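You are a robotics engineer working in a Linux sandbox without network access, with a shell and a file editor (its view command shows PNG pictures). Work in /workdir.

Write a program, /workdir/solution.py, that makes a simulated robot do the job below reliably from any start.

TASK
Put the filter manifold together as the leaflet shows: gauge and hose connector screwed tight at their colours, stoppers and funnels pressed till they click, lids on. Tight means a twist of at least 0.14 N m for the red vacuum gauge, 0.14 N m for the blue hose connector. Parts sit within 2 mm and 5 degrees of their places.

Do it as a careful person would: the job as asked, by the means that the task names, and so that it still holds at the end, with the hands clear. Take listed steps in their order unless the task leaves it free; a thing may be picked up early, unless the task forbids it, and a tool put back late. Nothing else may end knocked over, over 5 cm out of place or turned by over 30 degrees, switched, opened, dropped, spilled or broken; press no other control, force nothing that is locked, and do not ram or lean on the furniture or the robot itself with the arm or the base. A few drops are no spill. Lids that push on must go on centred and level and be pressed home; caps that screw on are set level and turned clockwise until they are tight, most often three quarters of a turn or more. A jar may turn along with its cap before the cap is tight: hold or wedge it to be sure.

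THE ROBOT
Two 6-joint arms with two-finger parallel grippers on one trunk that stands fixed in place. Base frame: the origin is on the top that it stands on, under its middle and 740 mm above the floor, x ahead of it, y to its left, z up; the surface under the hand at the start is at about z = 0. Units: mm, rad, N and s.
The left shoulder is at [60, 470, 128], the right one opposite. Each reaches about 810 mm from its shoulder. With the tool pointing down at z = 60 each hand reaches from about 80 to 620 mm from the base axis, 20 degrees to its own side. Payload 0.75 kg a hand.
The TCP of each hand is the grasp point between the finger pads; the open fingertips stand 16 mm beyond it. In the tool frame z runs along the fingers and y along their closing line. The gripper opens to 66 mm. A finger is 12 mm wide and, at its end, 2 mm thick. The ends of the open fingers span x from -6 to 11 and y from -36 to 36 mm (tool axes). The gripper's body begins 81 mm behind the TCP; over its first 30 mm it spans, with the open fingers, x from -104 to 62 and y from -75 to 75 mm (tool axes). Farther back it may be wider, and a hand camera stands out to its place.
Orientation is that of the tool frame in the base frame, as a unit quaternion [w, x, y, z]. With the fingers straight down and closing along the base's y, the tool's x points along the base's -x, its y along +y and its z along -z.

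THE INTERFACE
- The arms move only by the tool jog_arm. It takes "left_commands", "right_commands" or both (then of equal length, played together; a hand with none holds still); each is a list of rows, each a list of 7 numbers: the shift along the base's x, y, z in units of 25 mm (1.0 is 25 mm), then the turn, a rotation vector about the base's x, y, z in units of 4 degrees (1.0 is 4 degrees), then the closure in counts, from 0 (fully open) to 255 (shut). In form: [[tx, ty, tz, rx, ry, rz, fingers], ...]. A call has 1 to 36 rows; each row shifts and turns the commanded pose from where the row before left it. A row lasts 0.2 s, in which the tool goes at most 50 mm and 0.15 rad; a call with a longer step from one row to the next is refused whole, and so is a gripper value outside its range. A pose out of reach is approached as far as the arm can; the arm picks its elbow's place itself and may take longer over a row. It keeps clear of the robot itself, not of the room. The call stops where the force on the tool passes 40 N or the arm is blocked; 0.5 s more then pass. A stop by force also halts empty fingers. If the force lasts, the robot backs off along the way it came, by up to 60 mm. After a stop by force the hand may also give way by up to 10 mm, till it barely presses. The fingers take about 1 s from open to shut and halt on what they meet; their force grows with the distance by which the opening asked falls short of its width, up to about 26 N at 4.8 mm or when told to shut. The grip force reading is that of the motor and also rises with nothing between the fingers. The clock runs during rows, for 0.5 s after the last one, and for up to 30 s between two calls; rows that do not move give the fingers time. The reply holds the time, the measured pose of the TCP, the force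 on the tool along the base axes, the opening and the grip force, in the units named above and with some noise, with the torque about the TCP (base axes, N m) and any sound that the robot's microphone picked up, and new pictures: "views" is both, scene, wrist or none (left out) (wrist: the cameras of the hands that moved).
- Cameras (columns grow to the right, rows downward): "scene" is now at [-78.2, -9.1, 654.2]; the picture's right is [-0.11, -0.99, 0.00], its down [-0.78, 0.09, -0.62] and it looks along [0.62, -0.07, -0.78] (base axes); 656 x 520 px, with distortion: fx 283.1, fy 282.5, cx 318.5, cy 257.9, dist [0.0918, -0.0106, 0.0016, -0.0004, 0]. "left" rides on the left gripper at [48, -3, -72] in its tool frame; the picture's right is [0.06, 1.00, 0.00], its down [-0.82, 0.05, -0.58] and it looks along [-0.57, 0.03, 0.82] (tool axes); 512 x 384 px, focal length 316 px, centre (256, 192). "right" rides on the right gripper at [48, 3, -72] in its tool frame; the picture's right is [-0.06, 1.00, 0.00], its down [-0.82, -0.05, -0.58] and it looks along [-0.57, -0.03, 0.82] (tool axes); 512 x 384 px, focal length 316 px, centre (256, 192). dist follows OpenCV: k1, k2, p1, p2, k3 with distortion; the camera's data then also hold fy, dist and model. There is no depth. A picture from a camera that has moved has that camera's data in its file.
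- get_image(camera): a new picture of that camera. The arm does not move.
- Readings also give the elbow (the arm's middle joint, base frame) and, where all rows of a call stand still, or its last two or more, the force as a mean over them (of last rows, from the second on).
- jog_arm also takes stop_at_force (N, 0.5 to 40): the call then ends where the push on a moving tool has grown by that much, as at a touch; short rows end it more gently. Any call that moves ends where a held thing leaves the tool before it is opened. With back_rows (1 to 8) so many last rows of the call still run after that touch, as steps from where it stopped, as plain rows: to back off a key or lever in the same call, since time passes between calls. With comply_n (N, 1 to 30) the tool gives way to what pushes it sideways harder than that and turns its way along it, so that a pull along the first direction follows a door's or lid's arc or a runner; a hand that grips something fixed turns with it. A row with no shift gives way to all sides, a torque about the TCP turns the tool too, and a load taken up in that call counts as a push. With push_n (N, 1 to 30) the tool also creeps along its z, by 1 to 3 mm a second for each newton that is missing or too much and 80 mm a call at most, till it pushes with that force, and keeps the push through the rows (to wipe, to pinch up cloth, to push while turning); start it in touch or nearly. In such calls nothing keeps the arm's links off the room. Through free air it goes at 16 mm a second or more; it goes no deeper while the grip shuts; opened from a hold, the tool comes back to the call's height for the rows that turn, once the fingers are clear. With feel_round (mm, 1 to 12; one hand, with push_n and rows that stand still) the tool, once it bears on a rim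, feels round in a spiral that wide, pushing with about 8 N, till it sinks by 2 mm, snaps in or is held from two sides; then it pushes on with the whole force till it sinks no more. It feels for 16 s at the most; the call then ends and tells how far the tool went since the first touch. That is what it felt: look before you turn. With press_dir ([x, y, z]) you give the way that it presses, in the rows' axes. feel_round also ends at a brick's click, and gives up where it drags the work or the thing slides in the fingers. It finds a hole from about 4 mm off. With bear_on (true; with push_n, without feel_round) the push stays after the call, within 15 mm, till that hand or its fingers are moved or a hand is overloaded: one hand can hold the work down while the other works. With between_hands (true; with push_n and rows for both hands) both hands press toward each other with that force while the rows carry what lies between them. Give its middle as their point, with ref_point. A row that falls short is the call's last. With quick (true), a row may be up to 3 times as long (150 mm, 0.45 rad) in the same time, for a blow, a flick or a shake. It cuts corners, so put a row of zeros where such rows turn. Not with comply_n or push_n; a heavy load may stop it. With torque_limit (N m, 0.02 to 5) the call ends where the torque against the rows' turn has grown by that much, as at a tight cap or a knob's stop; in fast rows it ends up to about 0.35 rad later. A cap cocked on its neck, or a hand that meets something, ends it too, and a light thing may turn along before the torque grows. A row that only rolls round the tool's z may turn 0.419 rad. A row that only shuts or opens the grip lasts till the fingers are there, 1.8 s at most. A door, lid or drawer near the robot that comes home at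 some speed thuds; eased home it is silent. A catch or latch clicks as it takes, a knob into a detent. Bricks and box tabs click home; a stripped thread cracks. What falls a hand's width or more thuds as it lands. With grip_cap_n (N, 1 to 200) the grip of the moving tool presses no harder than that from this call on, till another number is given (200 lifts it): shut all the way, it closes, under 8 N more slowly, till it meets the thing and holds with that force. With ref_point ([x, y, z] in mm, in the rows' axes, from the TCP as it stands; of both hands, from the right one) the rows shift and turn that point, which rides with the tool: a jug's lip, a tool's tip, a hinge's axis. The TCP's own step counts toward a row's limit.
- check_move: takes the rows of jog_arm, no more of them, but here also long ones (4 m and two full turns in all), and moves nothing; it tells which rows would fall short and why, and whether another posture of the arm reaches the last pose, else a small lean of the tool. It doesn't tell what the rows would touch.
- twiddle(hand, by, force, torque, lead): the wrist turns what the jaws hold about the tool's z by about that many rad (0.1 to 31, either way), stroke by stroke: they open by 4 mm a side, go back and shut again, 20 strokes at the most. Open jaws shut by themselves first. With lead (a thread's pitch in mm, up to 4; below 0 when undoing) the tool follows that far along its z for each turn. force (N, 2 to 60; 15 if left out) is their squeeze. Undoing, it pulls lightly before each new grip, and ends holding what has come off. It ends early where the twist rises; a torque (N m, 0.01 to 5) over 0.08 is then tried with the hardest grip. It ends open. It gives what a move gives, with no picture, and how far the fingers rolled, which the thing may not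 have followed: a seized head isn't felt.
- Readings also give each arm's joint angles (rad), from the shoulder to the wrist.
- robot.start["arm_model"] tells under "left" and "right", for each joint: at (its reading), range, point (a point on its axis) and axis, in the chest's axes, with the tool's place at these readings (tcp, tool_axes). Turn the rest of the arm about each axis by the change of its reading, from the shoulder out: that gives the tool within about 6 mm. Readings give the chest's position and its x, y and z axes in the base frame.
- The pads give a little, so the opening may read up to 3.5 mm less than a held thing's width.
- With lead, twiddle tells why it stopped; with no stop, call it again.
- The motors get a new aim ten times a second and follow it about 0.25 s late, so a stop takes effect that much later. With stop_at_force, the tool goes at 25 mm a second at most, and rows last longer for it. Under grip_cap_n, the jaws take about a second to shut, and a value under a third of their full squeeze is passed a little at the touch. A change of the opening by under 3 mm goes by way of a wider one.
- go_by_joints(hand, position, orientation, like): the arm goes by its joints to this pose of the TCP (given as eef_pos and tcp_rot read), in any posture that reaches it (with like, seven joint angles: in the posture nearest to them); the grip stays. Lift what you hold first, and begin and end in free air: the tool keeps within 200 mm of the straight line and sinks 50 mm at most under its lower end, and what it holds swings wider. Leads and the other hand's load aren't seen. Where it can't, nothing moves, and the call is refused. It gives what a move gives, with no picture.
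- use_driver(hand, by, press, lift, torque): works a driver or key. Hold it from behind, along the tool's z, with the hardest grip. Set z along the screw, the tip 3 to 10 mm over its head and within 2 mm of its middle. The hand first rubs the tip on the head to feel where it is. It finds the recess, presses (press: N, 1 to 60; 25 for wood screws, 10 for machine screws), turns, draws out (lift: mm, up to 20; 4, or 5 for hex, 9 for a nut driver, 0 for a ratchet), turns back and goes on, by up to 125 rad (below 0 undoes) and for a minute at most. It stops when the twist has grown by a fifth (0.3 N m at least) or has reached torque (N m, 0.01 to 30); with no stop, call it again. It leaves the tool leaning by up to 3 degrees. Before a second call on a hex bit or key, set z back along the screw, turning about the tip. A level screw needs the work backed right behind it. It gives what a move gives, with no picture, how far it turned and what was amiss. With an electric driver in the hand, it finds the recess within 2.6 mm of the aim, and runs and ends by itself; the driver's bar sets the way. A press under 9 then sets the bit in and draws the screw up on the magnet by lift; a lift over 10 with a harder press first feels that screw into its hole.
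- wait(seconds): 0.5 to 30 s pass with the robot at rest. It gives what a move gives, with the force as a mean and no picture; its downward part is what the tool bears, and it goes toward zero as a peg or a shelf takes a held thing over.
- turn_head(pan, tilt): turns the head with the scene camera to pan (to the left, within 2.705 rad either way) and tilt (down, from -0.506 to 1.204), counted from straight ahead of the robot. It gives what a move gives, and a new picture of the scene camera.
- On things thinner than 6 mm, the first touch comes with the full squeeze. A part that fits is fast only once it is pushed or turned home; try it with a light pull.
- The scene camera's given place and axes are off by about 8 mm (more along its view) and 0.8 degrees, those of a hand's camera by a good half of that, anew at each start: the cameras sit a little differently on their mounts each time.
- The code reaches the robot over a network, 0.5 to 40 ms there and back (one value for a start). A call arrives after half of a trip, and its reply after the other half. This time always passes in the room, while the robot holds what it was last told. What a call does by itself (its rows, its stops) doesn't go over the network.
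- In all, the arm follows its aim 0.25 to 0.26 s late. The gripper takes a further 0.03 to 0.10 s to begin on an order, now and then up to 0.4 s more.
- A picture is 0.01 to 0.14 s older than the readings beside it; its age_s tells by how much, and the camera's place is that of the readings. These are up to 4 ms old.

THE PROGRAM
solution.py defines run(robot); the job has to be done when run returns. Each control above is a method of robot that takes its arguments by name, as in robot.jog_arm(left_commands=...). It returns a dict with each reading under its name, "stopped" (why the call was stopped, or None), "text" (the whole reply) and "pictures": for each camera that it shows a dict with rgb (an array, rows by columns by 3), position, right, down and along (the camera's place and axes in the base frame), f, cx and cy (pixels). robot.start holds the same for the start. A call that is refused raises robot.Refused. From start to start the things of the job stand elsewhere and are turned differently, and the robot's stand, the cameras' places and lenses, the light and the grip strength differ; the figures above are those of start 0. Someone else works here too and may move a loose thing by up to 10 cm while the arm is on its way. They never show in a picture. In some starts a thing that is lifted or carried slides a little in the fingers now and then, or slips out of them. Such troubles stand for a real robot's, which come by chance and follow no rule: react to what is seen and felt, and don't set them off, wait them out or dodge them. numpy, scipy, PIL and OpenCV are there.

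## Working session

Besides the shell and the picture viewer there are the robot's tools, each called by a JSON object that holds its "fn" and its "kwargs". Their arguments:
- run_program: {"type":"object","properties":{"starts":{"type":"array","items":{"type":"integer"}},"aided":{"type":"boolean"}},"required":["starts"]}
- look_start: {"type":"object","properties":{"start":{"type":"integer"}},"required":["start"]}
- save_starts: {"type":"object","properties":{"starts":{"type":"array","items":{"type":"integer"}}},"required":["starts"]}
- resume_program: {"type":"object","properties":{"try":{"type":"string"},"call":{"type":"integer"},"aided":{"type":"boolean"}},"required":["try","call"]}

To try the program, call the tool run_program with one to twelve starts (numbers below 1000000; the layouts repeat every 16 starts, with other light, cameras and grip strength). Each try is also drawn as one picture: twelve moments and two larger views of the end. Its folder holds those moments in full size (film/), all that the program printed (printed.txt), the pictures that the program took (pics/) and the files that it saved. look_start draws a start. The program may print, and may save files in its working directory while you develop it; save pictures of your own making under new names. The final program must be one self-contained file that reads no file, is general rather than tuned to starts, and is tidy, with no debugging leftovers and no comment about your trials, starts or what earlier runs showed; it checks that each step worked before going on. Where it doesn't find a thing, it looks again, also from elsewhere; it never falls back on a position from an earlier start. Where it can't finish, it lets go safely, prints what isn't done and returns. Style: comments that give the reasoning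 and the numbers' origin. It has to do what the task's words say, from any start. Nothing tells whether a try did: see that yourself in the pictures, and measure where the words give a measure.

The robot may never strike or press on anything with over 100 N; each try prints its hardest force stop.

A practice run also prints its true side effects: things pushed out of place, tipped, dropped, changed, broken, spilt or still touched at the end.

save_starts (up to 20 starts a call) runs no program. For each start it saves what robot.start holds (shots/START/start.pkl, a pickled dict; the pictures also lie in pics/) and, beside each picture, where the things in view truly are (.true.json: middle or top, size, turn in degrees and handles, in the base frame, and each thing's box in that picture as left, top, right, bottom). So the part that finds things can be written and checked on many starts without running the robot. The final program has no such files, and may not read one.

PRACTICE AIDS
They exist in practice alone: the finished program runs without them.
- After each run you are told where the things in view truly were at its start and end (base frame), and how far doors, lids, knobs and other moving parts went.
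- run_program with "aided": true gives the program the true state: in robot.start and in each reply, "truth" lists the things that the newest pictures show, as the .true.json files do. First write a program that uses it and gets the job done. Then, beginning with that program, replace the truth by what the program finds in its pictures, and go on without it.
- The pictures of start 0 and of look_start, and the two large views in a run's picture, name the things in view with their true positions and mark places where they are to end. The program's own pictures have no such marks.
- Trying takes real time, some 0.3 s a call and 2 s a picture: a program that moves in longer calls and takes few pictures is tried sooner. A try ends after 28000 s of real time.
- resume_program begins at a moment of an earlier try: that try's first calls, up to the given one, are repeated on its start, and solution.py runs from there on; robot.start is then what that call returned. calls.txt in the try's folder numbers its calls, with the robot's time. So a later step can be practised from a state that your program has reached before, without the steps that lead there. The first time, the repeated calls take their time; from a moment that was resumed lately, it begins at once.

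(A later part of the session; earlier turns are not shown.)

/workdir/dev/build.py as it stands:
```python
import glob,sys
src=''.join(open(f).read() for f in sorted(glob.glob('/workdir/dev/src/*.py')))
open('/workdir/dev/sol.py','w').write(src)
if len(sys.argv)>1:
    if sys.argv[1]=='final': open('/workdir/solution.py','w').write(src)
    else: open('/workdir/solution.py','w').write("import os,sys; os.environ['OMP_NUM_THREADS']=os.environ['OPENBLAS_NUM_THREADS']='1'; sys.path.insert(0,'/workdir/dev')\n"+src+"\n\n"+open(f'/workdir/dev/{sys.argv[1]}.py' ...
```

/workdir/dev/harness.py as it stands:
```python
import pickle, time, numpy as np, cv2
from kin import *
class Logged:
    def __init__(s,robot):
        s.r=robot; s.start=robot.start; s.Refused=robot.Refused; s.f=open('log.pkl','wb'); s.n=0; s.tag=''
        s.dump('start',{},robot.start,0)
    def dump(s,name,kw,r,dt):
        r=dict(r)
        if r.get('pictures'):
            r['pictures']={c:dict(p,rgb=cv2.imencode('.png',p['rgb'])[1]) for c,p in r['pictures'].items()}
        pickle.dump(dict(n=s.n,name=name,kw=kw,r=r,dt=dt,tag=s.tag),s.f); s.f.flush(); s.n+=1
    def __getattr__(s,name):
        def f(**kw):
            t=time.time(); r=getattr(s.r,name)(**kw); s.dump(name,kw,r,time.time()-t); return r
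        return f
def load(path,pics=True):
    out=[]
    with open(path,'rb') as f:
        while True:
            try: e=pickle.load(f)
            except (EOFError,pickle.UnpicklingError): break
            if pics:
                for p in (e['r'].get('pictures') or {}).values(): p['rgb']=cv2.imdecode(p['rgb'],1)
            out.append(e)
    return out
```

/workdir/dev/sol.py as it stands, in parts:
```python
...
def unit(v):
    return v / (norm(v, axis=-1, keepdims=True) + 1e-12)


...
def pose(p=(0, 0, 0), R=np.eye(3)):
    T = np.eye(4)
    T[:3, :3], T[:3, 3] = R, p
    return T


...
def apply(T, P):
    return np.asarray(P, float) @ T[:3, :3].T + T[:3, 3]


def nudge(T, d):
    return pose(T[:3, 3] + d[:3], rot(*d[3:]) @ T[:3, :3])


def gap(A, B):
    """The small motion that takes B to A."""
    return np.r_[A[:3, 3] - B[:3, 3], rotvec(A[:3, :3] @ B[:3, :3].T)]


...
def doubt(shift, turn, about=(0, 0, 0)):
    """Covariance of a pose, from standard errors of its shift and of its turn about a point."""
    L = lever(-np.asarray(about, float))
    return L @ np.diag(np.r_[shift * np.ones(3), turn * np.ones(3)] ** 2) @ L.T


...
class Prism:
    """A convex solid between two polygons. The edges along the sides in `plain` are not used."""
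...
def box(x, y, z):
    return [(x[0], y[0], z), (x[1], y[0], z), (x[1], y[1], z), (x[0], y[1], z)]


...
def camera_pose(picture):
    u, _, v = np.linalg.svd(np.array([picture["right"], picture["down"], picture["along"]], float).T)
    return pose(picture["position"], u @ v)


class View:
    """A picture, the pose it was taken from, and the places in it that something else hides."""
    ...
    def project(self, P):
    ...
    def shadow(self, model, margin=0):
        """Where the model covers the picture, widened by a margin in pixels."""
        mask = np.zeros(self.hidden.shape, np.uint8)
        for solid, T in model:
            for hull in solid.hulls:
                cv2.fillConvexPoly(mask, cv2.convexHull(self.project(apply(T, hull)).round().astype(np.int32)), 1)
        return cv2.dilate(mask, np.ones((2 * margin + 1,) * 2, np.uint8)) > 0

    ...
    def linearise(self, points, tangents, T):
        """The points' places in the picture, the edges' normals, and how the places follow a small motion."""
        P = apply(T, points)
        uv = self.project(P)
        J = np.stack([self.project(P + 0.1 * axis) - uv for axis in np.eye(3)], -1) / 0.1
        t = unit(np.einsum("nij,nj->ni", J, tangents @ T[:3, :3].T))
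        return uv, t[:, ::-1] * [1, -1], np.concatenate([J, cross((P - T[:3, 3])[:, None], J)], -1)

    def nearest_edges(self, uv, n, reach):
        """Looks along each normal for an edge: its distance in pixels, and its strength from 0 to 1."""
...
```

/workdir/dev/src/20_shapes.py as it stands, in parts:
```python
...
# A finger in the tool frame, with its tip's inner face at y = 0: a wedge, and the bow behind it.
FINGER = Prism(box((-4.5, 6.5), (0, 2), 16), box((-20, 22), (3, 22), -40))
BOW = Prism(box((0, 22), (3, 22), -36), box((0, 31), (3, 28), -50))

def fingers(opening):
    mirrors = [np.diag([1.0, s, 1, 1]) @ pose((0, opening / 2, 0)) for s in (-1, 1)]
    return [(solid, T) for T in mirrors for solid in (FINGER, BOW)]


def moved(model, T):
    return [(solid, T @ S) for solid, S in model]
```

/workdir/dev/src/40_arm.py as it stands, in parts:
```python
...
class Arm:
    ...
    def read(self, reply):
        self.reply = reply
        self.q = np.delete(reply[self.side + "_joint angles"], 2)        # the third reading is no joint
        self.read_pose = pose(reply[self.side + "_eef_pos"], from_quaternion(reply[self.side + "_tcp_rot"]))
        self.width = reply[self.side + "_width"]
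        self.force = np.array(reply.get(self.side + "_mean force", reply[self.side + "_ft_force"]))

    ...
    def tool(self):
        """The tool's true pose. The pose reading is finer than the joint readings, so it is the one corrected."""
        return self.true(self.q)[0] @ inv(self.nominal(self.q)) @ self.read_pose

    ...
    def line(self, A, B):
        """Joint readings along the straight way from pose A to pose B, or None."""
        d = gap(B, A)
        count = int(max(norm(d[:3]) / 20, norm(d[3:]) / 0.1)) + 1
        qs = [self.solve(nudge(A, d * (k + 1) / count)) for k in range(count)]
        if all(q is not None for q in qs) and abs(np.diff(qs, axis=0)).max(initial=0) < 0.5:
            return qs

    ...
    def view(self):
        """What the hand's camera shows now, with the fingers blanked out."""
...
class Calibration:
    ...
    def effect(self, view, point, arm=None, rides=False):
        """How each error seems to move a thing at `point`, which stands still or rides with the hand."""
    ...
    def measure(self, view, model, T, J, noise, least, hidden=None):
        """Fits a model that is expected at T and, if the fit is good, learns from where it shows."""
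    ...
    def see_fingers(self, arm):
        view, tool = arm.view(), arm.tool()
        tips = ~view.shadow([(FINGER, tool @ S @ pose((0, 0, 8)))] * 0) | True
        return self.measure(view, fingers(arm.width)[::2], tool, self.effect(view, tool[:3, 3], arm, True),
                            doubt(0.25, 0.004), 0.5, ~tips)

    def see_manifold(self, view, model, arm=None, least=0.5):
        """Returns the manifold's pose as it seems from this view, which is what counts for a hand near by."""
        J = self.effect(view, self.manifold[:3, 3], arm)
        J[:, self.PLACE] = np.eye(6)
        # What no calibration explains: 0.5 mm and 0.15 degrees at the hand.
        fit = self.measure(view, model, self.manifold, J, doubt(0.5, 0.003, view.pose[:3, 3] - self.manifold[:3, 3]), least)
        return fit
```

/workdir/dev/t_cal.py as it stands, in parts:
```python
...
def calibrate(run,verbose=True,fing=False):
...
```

View /workdir/tmp/a.png

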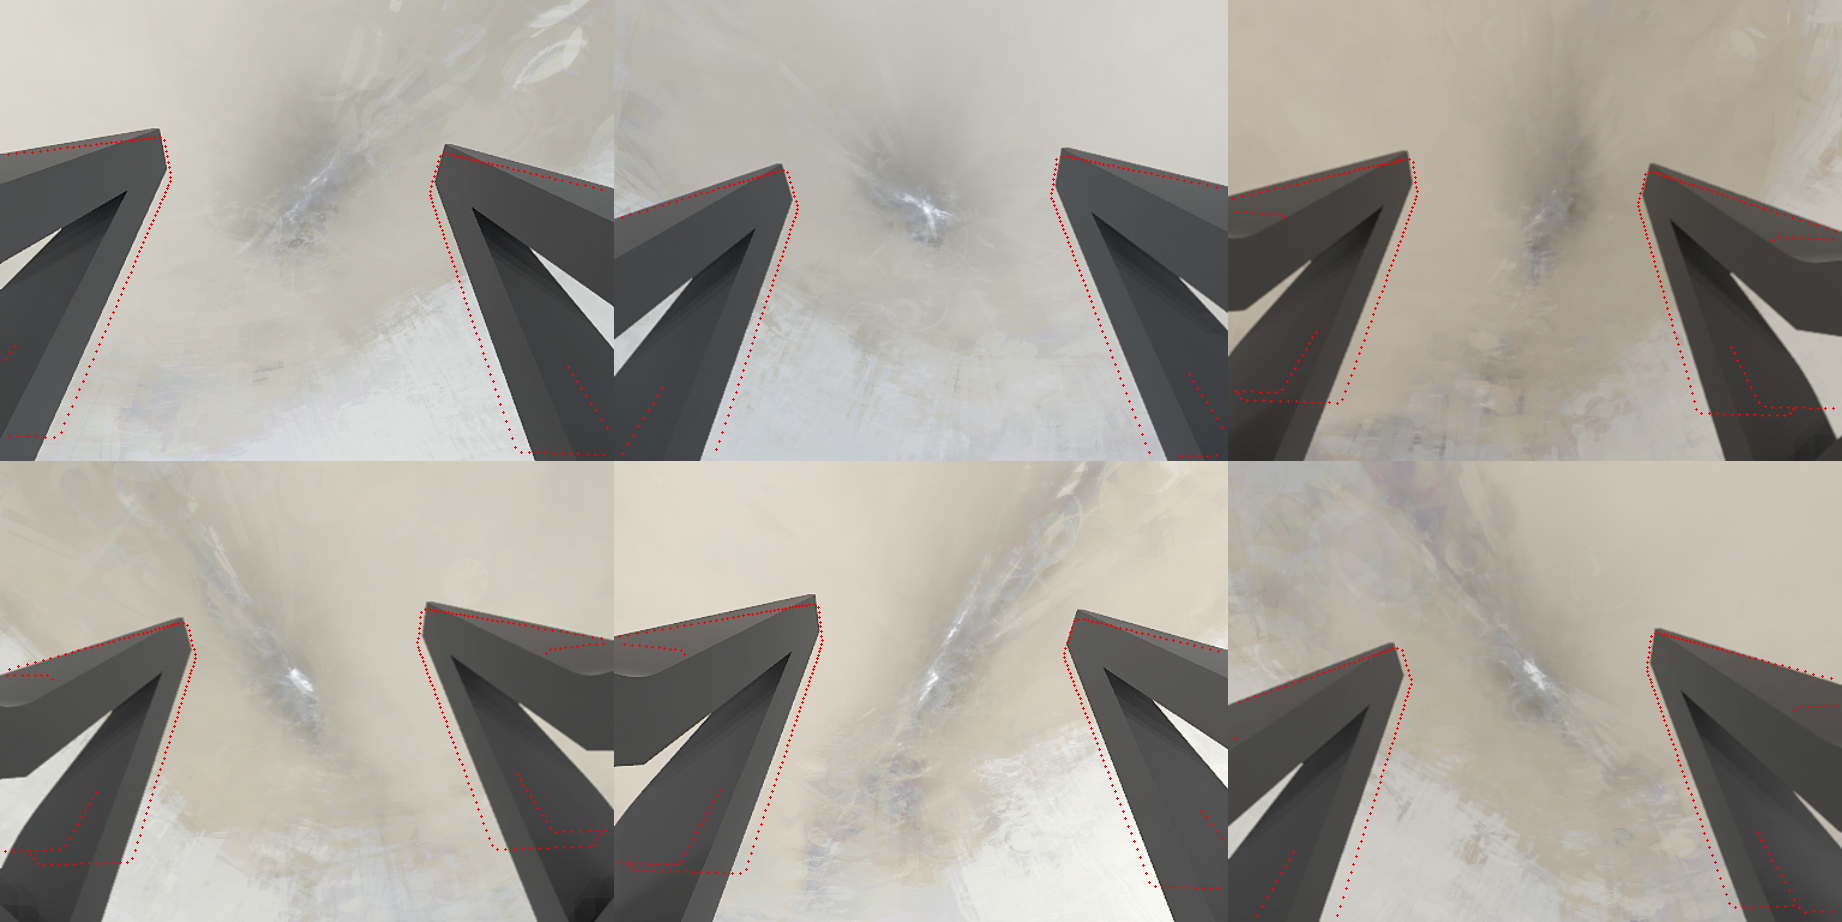

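```bash
cd /workdir/dev; cat > fit_finger.py <<'E'
from t_cal import *
from scipy.optimize import least_squares
data=pickle.load(open('/workdir/tmp/fing.pkl','rb'))
obs=[(i,dict(d[3],rgb=d[0]),d[4]) for i,d in enumerate(data)]
for run,ii in(('006_start12',(0,1)),('006_start8',(4,5))):
    L=load(f'/workdir/runs/{run}/log.pkl')
    for n in(3,5,7,8):
        for i,s in zip(ii,('left','right')): obs.append((i,L[n]['r']['pictures'][s],L[n]['r'][s+'_width']))
names='x0 x1 y0 t z bx0 bx1 by0 by1'.split(); p0=np.array([-4.5,7,.7,1.8,16,-19,22,3.5,22]); sp=np.array([2,2,1,1,.3,5,5,3,5])
def lines(p,w):
    x0,x1,y0,t,z,bx0,bx1,by0,by1=p; out=[]
    for s in(-1,1):
        m=np.array([1,s,1]); o=np.array([0,w/2,0])
        for a,b,lo,hi,k in(((x0,y0,z),(bx0,by0,-40),.03,.75,14),((x0,y0,z),(x1,y0,z),.12,.88,8),((x1,y0+t,z),(bx1,by1,-40),.03,.55,12)):
            a=(np.array(a)+o)*m; b=(np.array(b)+o)*m; out.append(np.c_[a+np.linspace(lo,hi,k)[:,None]*(b-a),np.tile(unit(b-a),(k,1))])
    return np.concatenate(out)
V=[View(pic,data[i][1]) for i,pic,w in obs]; x=np.r_[p0,np.zeros(36)]
def setup(x):
    for v,(i,_,w) in zip(V,obs): v.pose=nudge(data[i][1],x[9+6*i:15+6*i]*[1,1,1,.01,.01,.01]); yield v,lines(x[:9],w)
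for R in(12,8,5,3,2,2):
    M=[]
    for v,l in setup(x):
        uv,n,_=v.linearise(l[:,:3],l[:,3:],pose()); off,st=v.nearest_edges(uv,n,R); ok=((uv>3)&(uv<v.size-3)).all(1); M.append((uv+off[:,None]*n,n,ok*st/(1+(off/(.4*R))**2)))
    def res(x): return np.concatenate([((v.project(l[:,:3])-t)*n).sum(1)*np.sqrt(w) for (v,l),(t,n,w) in zip(setup(x),M)]+[(x[:9]-p0)/sp,x[9:]/np.concatenate([d[2]*[1.5,1.5,1.5,150,150,100] for d in data])])
    x=least_squares(res,x,max_nfev=5).x
print(dict(zip(names,x[:9].round(2).tolist()))); print(x[9:].reshape(6,6)); r=res(x)[:68*len(V)].reshape(len(V),-1); print(r.std(1)); print(r.mean(0)); print(r[:,:34].mean(1))
ims=[]
for k,(v,l) in enumerate(setup(x)):
  if k in(8,11,12,17,19,21):
    o=cv2.resize((255*(v.image[...,::-1]/255.)**.6).astype(np.uint8),None,fx=1,fy=1)
    for u in v.project(l[:,:3]): cv2.circle(o,tuple(int(round(k)) for k in u),1,(0,0,255),-1)
    p=x[:9]; F=Prism(box(p[:2],(p[2],p[2]+p[3]),p[4]),box(p[5:7],p[7:9],-40)); B=Prism(box((-20,23),(3.5,22),-37),box((-25,31),(4.5,27),-52))
    m=v.shadow([(s,np.diag([1.,g,1,1])@pose((0,obs[k][2]/2,0))) for g in(-1,1) for s in(F,B)],0).astype(np.uint8)
    cv2.drawContours(o,cv2.findContours(m,cv2.RETR_LIST,1)[0],-1,(0,255,0)); ims.append(o)
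cv2.imwrite('/workdir/tmp/a.png',np.vstack([np.hstack(ims[:3]),np.hstack(ims[3:])]))
E
python fit_finger.py
```

```text
{'x0': -0.37, 'x1': 9.59, 'y0': -0.07, 't': 1.74, 'z': 15.39, 'bx0': -20.25, 'bx1': 20.62, 'by0': 5.43, 'by1': 26.03}
[[ 0.1  0.4  0.8 -0.2  0.   0.6]
 [ 0.1  0.3  1.2  0.   0.   0.3]
 [-0.6  0.5  1.6 -0.1 -0.   0.2]
 [-0.2  0.2  1.9  0.   0.   0.6]
 [ 0.2  0.4 -0.1 -0.1 -0.1  0. ]
 [-0.   0.3  2.5  0.1  0.  -0.4]]
[0.1 0.1 0.1 0.1 0.2 0.1 0.1 0.2 0.1 0.3 0.2 0.3 0.2 0.2 0.2 0.1 0.3 0.1 0.3 0.4 0.2 0.2]
[-0.1 -0.   0.   0.   0.   0.  -0.  -0.   0.   0.   0.  -0.   0.   0.   0.   0.1 -0.  -0.  -0.1 -0.   0.  -0.1 -0.   0.1 -0.   0.  -0.   0.  -0.  -0.  -0.   0.   0.
 -0.   0.   0.   0.  -0.  -0.   0.  -0.   0.  -0.   0.  -0.  -0.  -0.  -0.  -0.1 -0.1 -0.  -0.   0.   0.   0.   0.   0.  -0.   0.   0.   0.  -0.   0.   0.  -0.   0.
 -0.  -0. ]
[-0.1 -0.   0.   0.  -0.1  0.  -0.1  0.  -0.   0.1  0.1 -0.1 -0.1 -0.1 -0.1  0.   0.1  0.  -0.   0.1  0.  -0. ]
```

View /workdir/tmp/a.png

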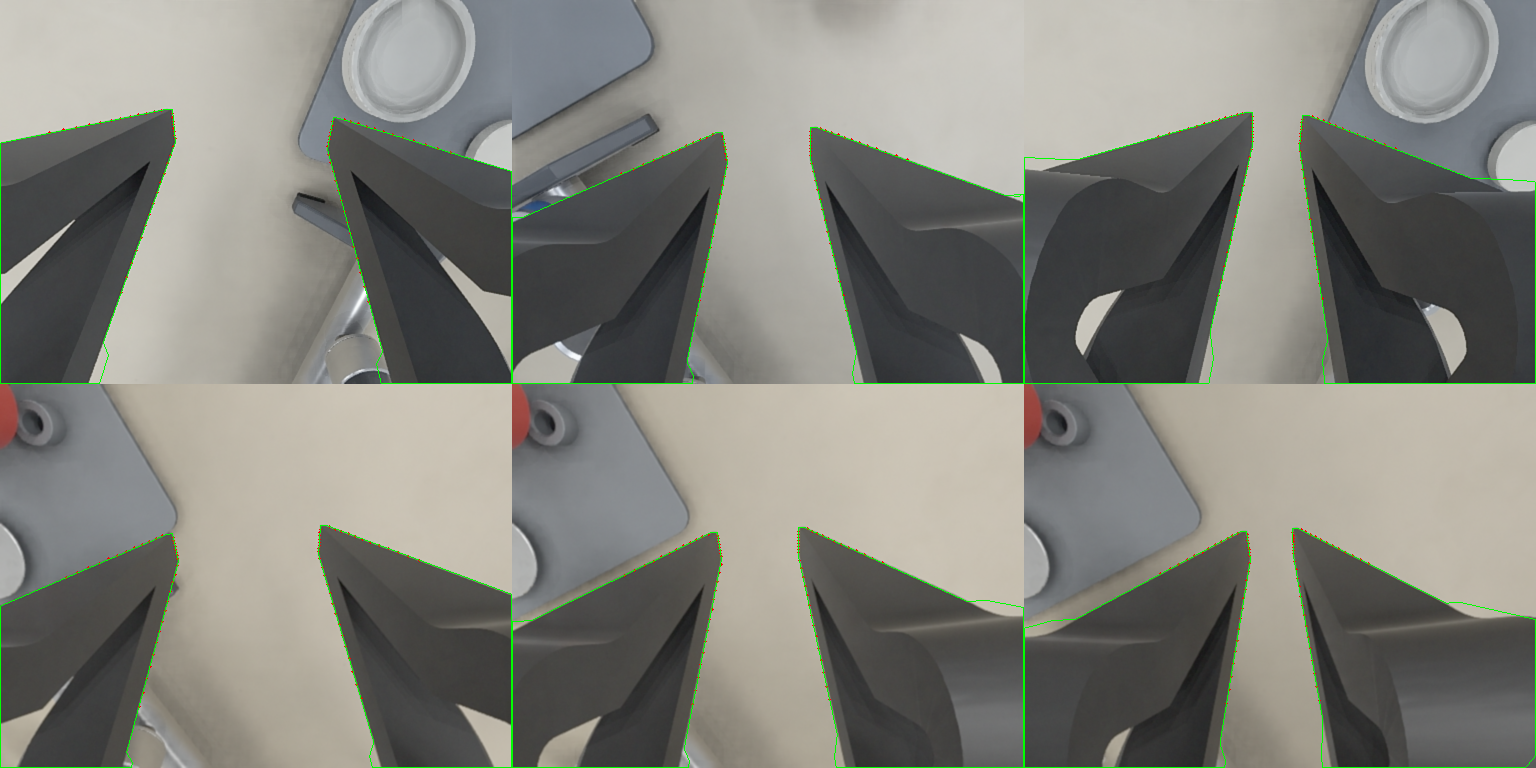

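```bash
cd /workdir/dev; python - <<'E'
import re
s=open('src/20_shapes.py').read()
s=s.replace('''FINGER = Prism(box((-4.5, 6.5), (0, 2), 16), box((-20, 22), (3, 22), -40))
BOW = Prism(box((0, 22), (3, 22), -36), box((0, 31), (3, 28), -50))''','''TIP_X, TIP_Z = 4.6, 15.4                          # the middle of the tip's edge
FINGER = Prism(box((-0.4, 9.6), (-0.07, 1.67), TIP_Z), box((-20.25, 20.6), (5.4, 26), -40))
BOW = Prism(box((-20, 23), (5, 22), -37), box((-25, 31), (6, 27), -52))''')
open('src/20_shapes.py','w').write(s)
s=open('src/40_arm.py').read()
a=s.index("        tips = ~view.shadow"); b=s.index("    def see_manifold")
s=s[:a]+'''        bows = view.shadow(moved(fingers(arm.width)[1::2], tool), 12)        # only the wedges are exact
        return self.measure(view, fingers(arm.width)[::2], tool, self.effect(view, tool[:3, 3], arm, True),
                            doubt(0.2, 0.003), 0.6, bows)

'''+s[b:]
open('src/40_arm.py','w').write(s)
E
python build.py; cat > t_touch.py <<'E'
from t_cal import *
for st in('12','8','5'):
  for fing in(False,True):
    L,arms,C=calibrate('005_start'+st,False,fing); a=arms[1]; print(st,fing,gap(a.mount,pose([48,3,-72]))[:3],gap(a.stand,pose(a.shoulder))*[1,1,1,1e3,1e3,1e3],C.manifold[:2,3])
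    if st=='5': continue
    out=[]
    for e in load(f'/workdir/runs/007_start{st}/log.pkl',False):
        if e['r']['right_ft_force'][2]>9: a.read(e['r']); out.append(apply(a.tool(),[(-.4,0,TIP_Z),(9.6,0,TIP_Z)])[:,2].min())
    print(np.array(out))
E
python t_touch.py
```

```text
12 False [-1.2  0.7  3.1] [0.1 1.2 1.6 0.6 0.8 0. ] [321.6 -78.9]
[1.5 1.5 1.4 1.8 1.7 1.6 1.5 2.1]
fingers (0.98, 146)
fingers None
12 True [-1.2  0.7  3.1] [0.1 1.2 1.6 0.6 0.8 0. ] [321.7 -79. ]
[1.5 1.5 1.4 1.7 1.7 1.6 1.5 2. ]
8 False [ 4.4  2.4 -1.4] [ 0.1 -0.1  0.8  3.9  3.   0. ] [332.9 -32.3]
[1.  0.9 0.9 0.9 0.9 0.9 0.9]
fingers (0.96, 153)
fingers (0.7, 151)
8 True [ 5.5  1.  -3.1] [ 0.1  0.4 -1.4  2.9  4.3 -0. ] [333.4 -32.7]
[-0.9 -0.9 -0.9 -1.  -1.  -1.  -1. ]
5 False [  1.6   0.5 -11.2] [ 0.1 -2.2  1.   5.8  5.8 -0. ] [274.1 -25.4]
fingers (0.96, 154)
fingers (0.76, 152)
5 True [ 1.7 -0.7 -8.5] [ 0.1 -2.3  4.3  7.6  5.  -0. ] [274.6 -25.9]
```

```bash
cd /workdir/dev; cat > rect.py <<'E'
from t_cal import *
ims=[]
for s in (0,2,5,6,9,11,14,7):
    S=pickle.load(open(f'/workdir/shots/{s}/start.pkl','rb')); pic=S['pictures']['scene']; v=View(pic,camera_pose(pic)); k=.62
    X=np.arange(800,0,-1/k); Y=np.arange(700,-750,-1/k); P=np.stack(np.broadcast_arrays(X[:,None],Y[None],0.),-1)
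    im=cv2.remap(pic['rgb'][...,::-1].copy(),v.project(P).astype(np.float32),None,cv2.INTER_LINEAR); ov=im.copy()
    for x in range(0,800,100): cv2.line(ov,(0,int((800-x)*k)),(3000,int((800-x)*k)),(0,0,255)); cv2.putText(im,str(x),(0,int((800-x)*k)),0,.4,(0,255,255))
    for y in range(-700,700,100): cv2.line(ov,(int((700-y)*k),0),(int((700-y)*k),3000),(0,0,255) if y else (0,255,0))
    im=cv2.addWeighted(im,.8,ov,.2,0); cv2.putText(im,str(s),(40,30),0,.8,(0,255,255),2); ims.append(im[:440])
cv2.imwrite('/workdir/tmp/a.png',np.vstack([np.hstack(ims[i:i+2]) for i in range(0,8,2)]))
E
python rect.py
```

```text
(no output)
```

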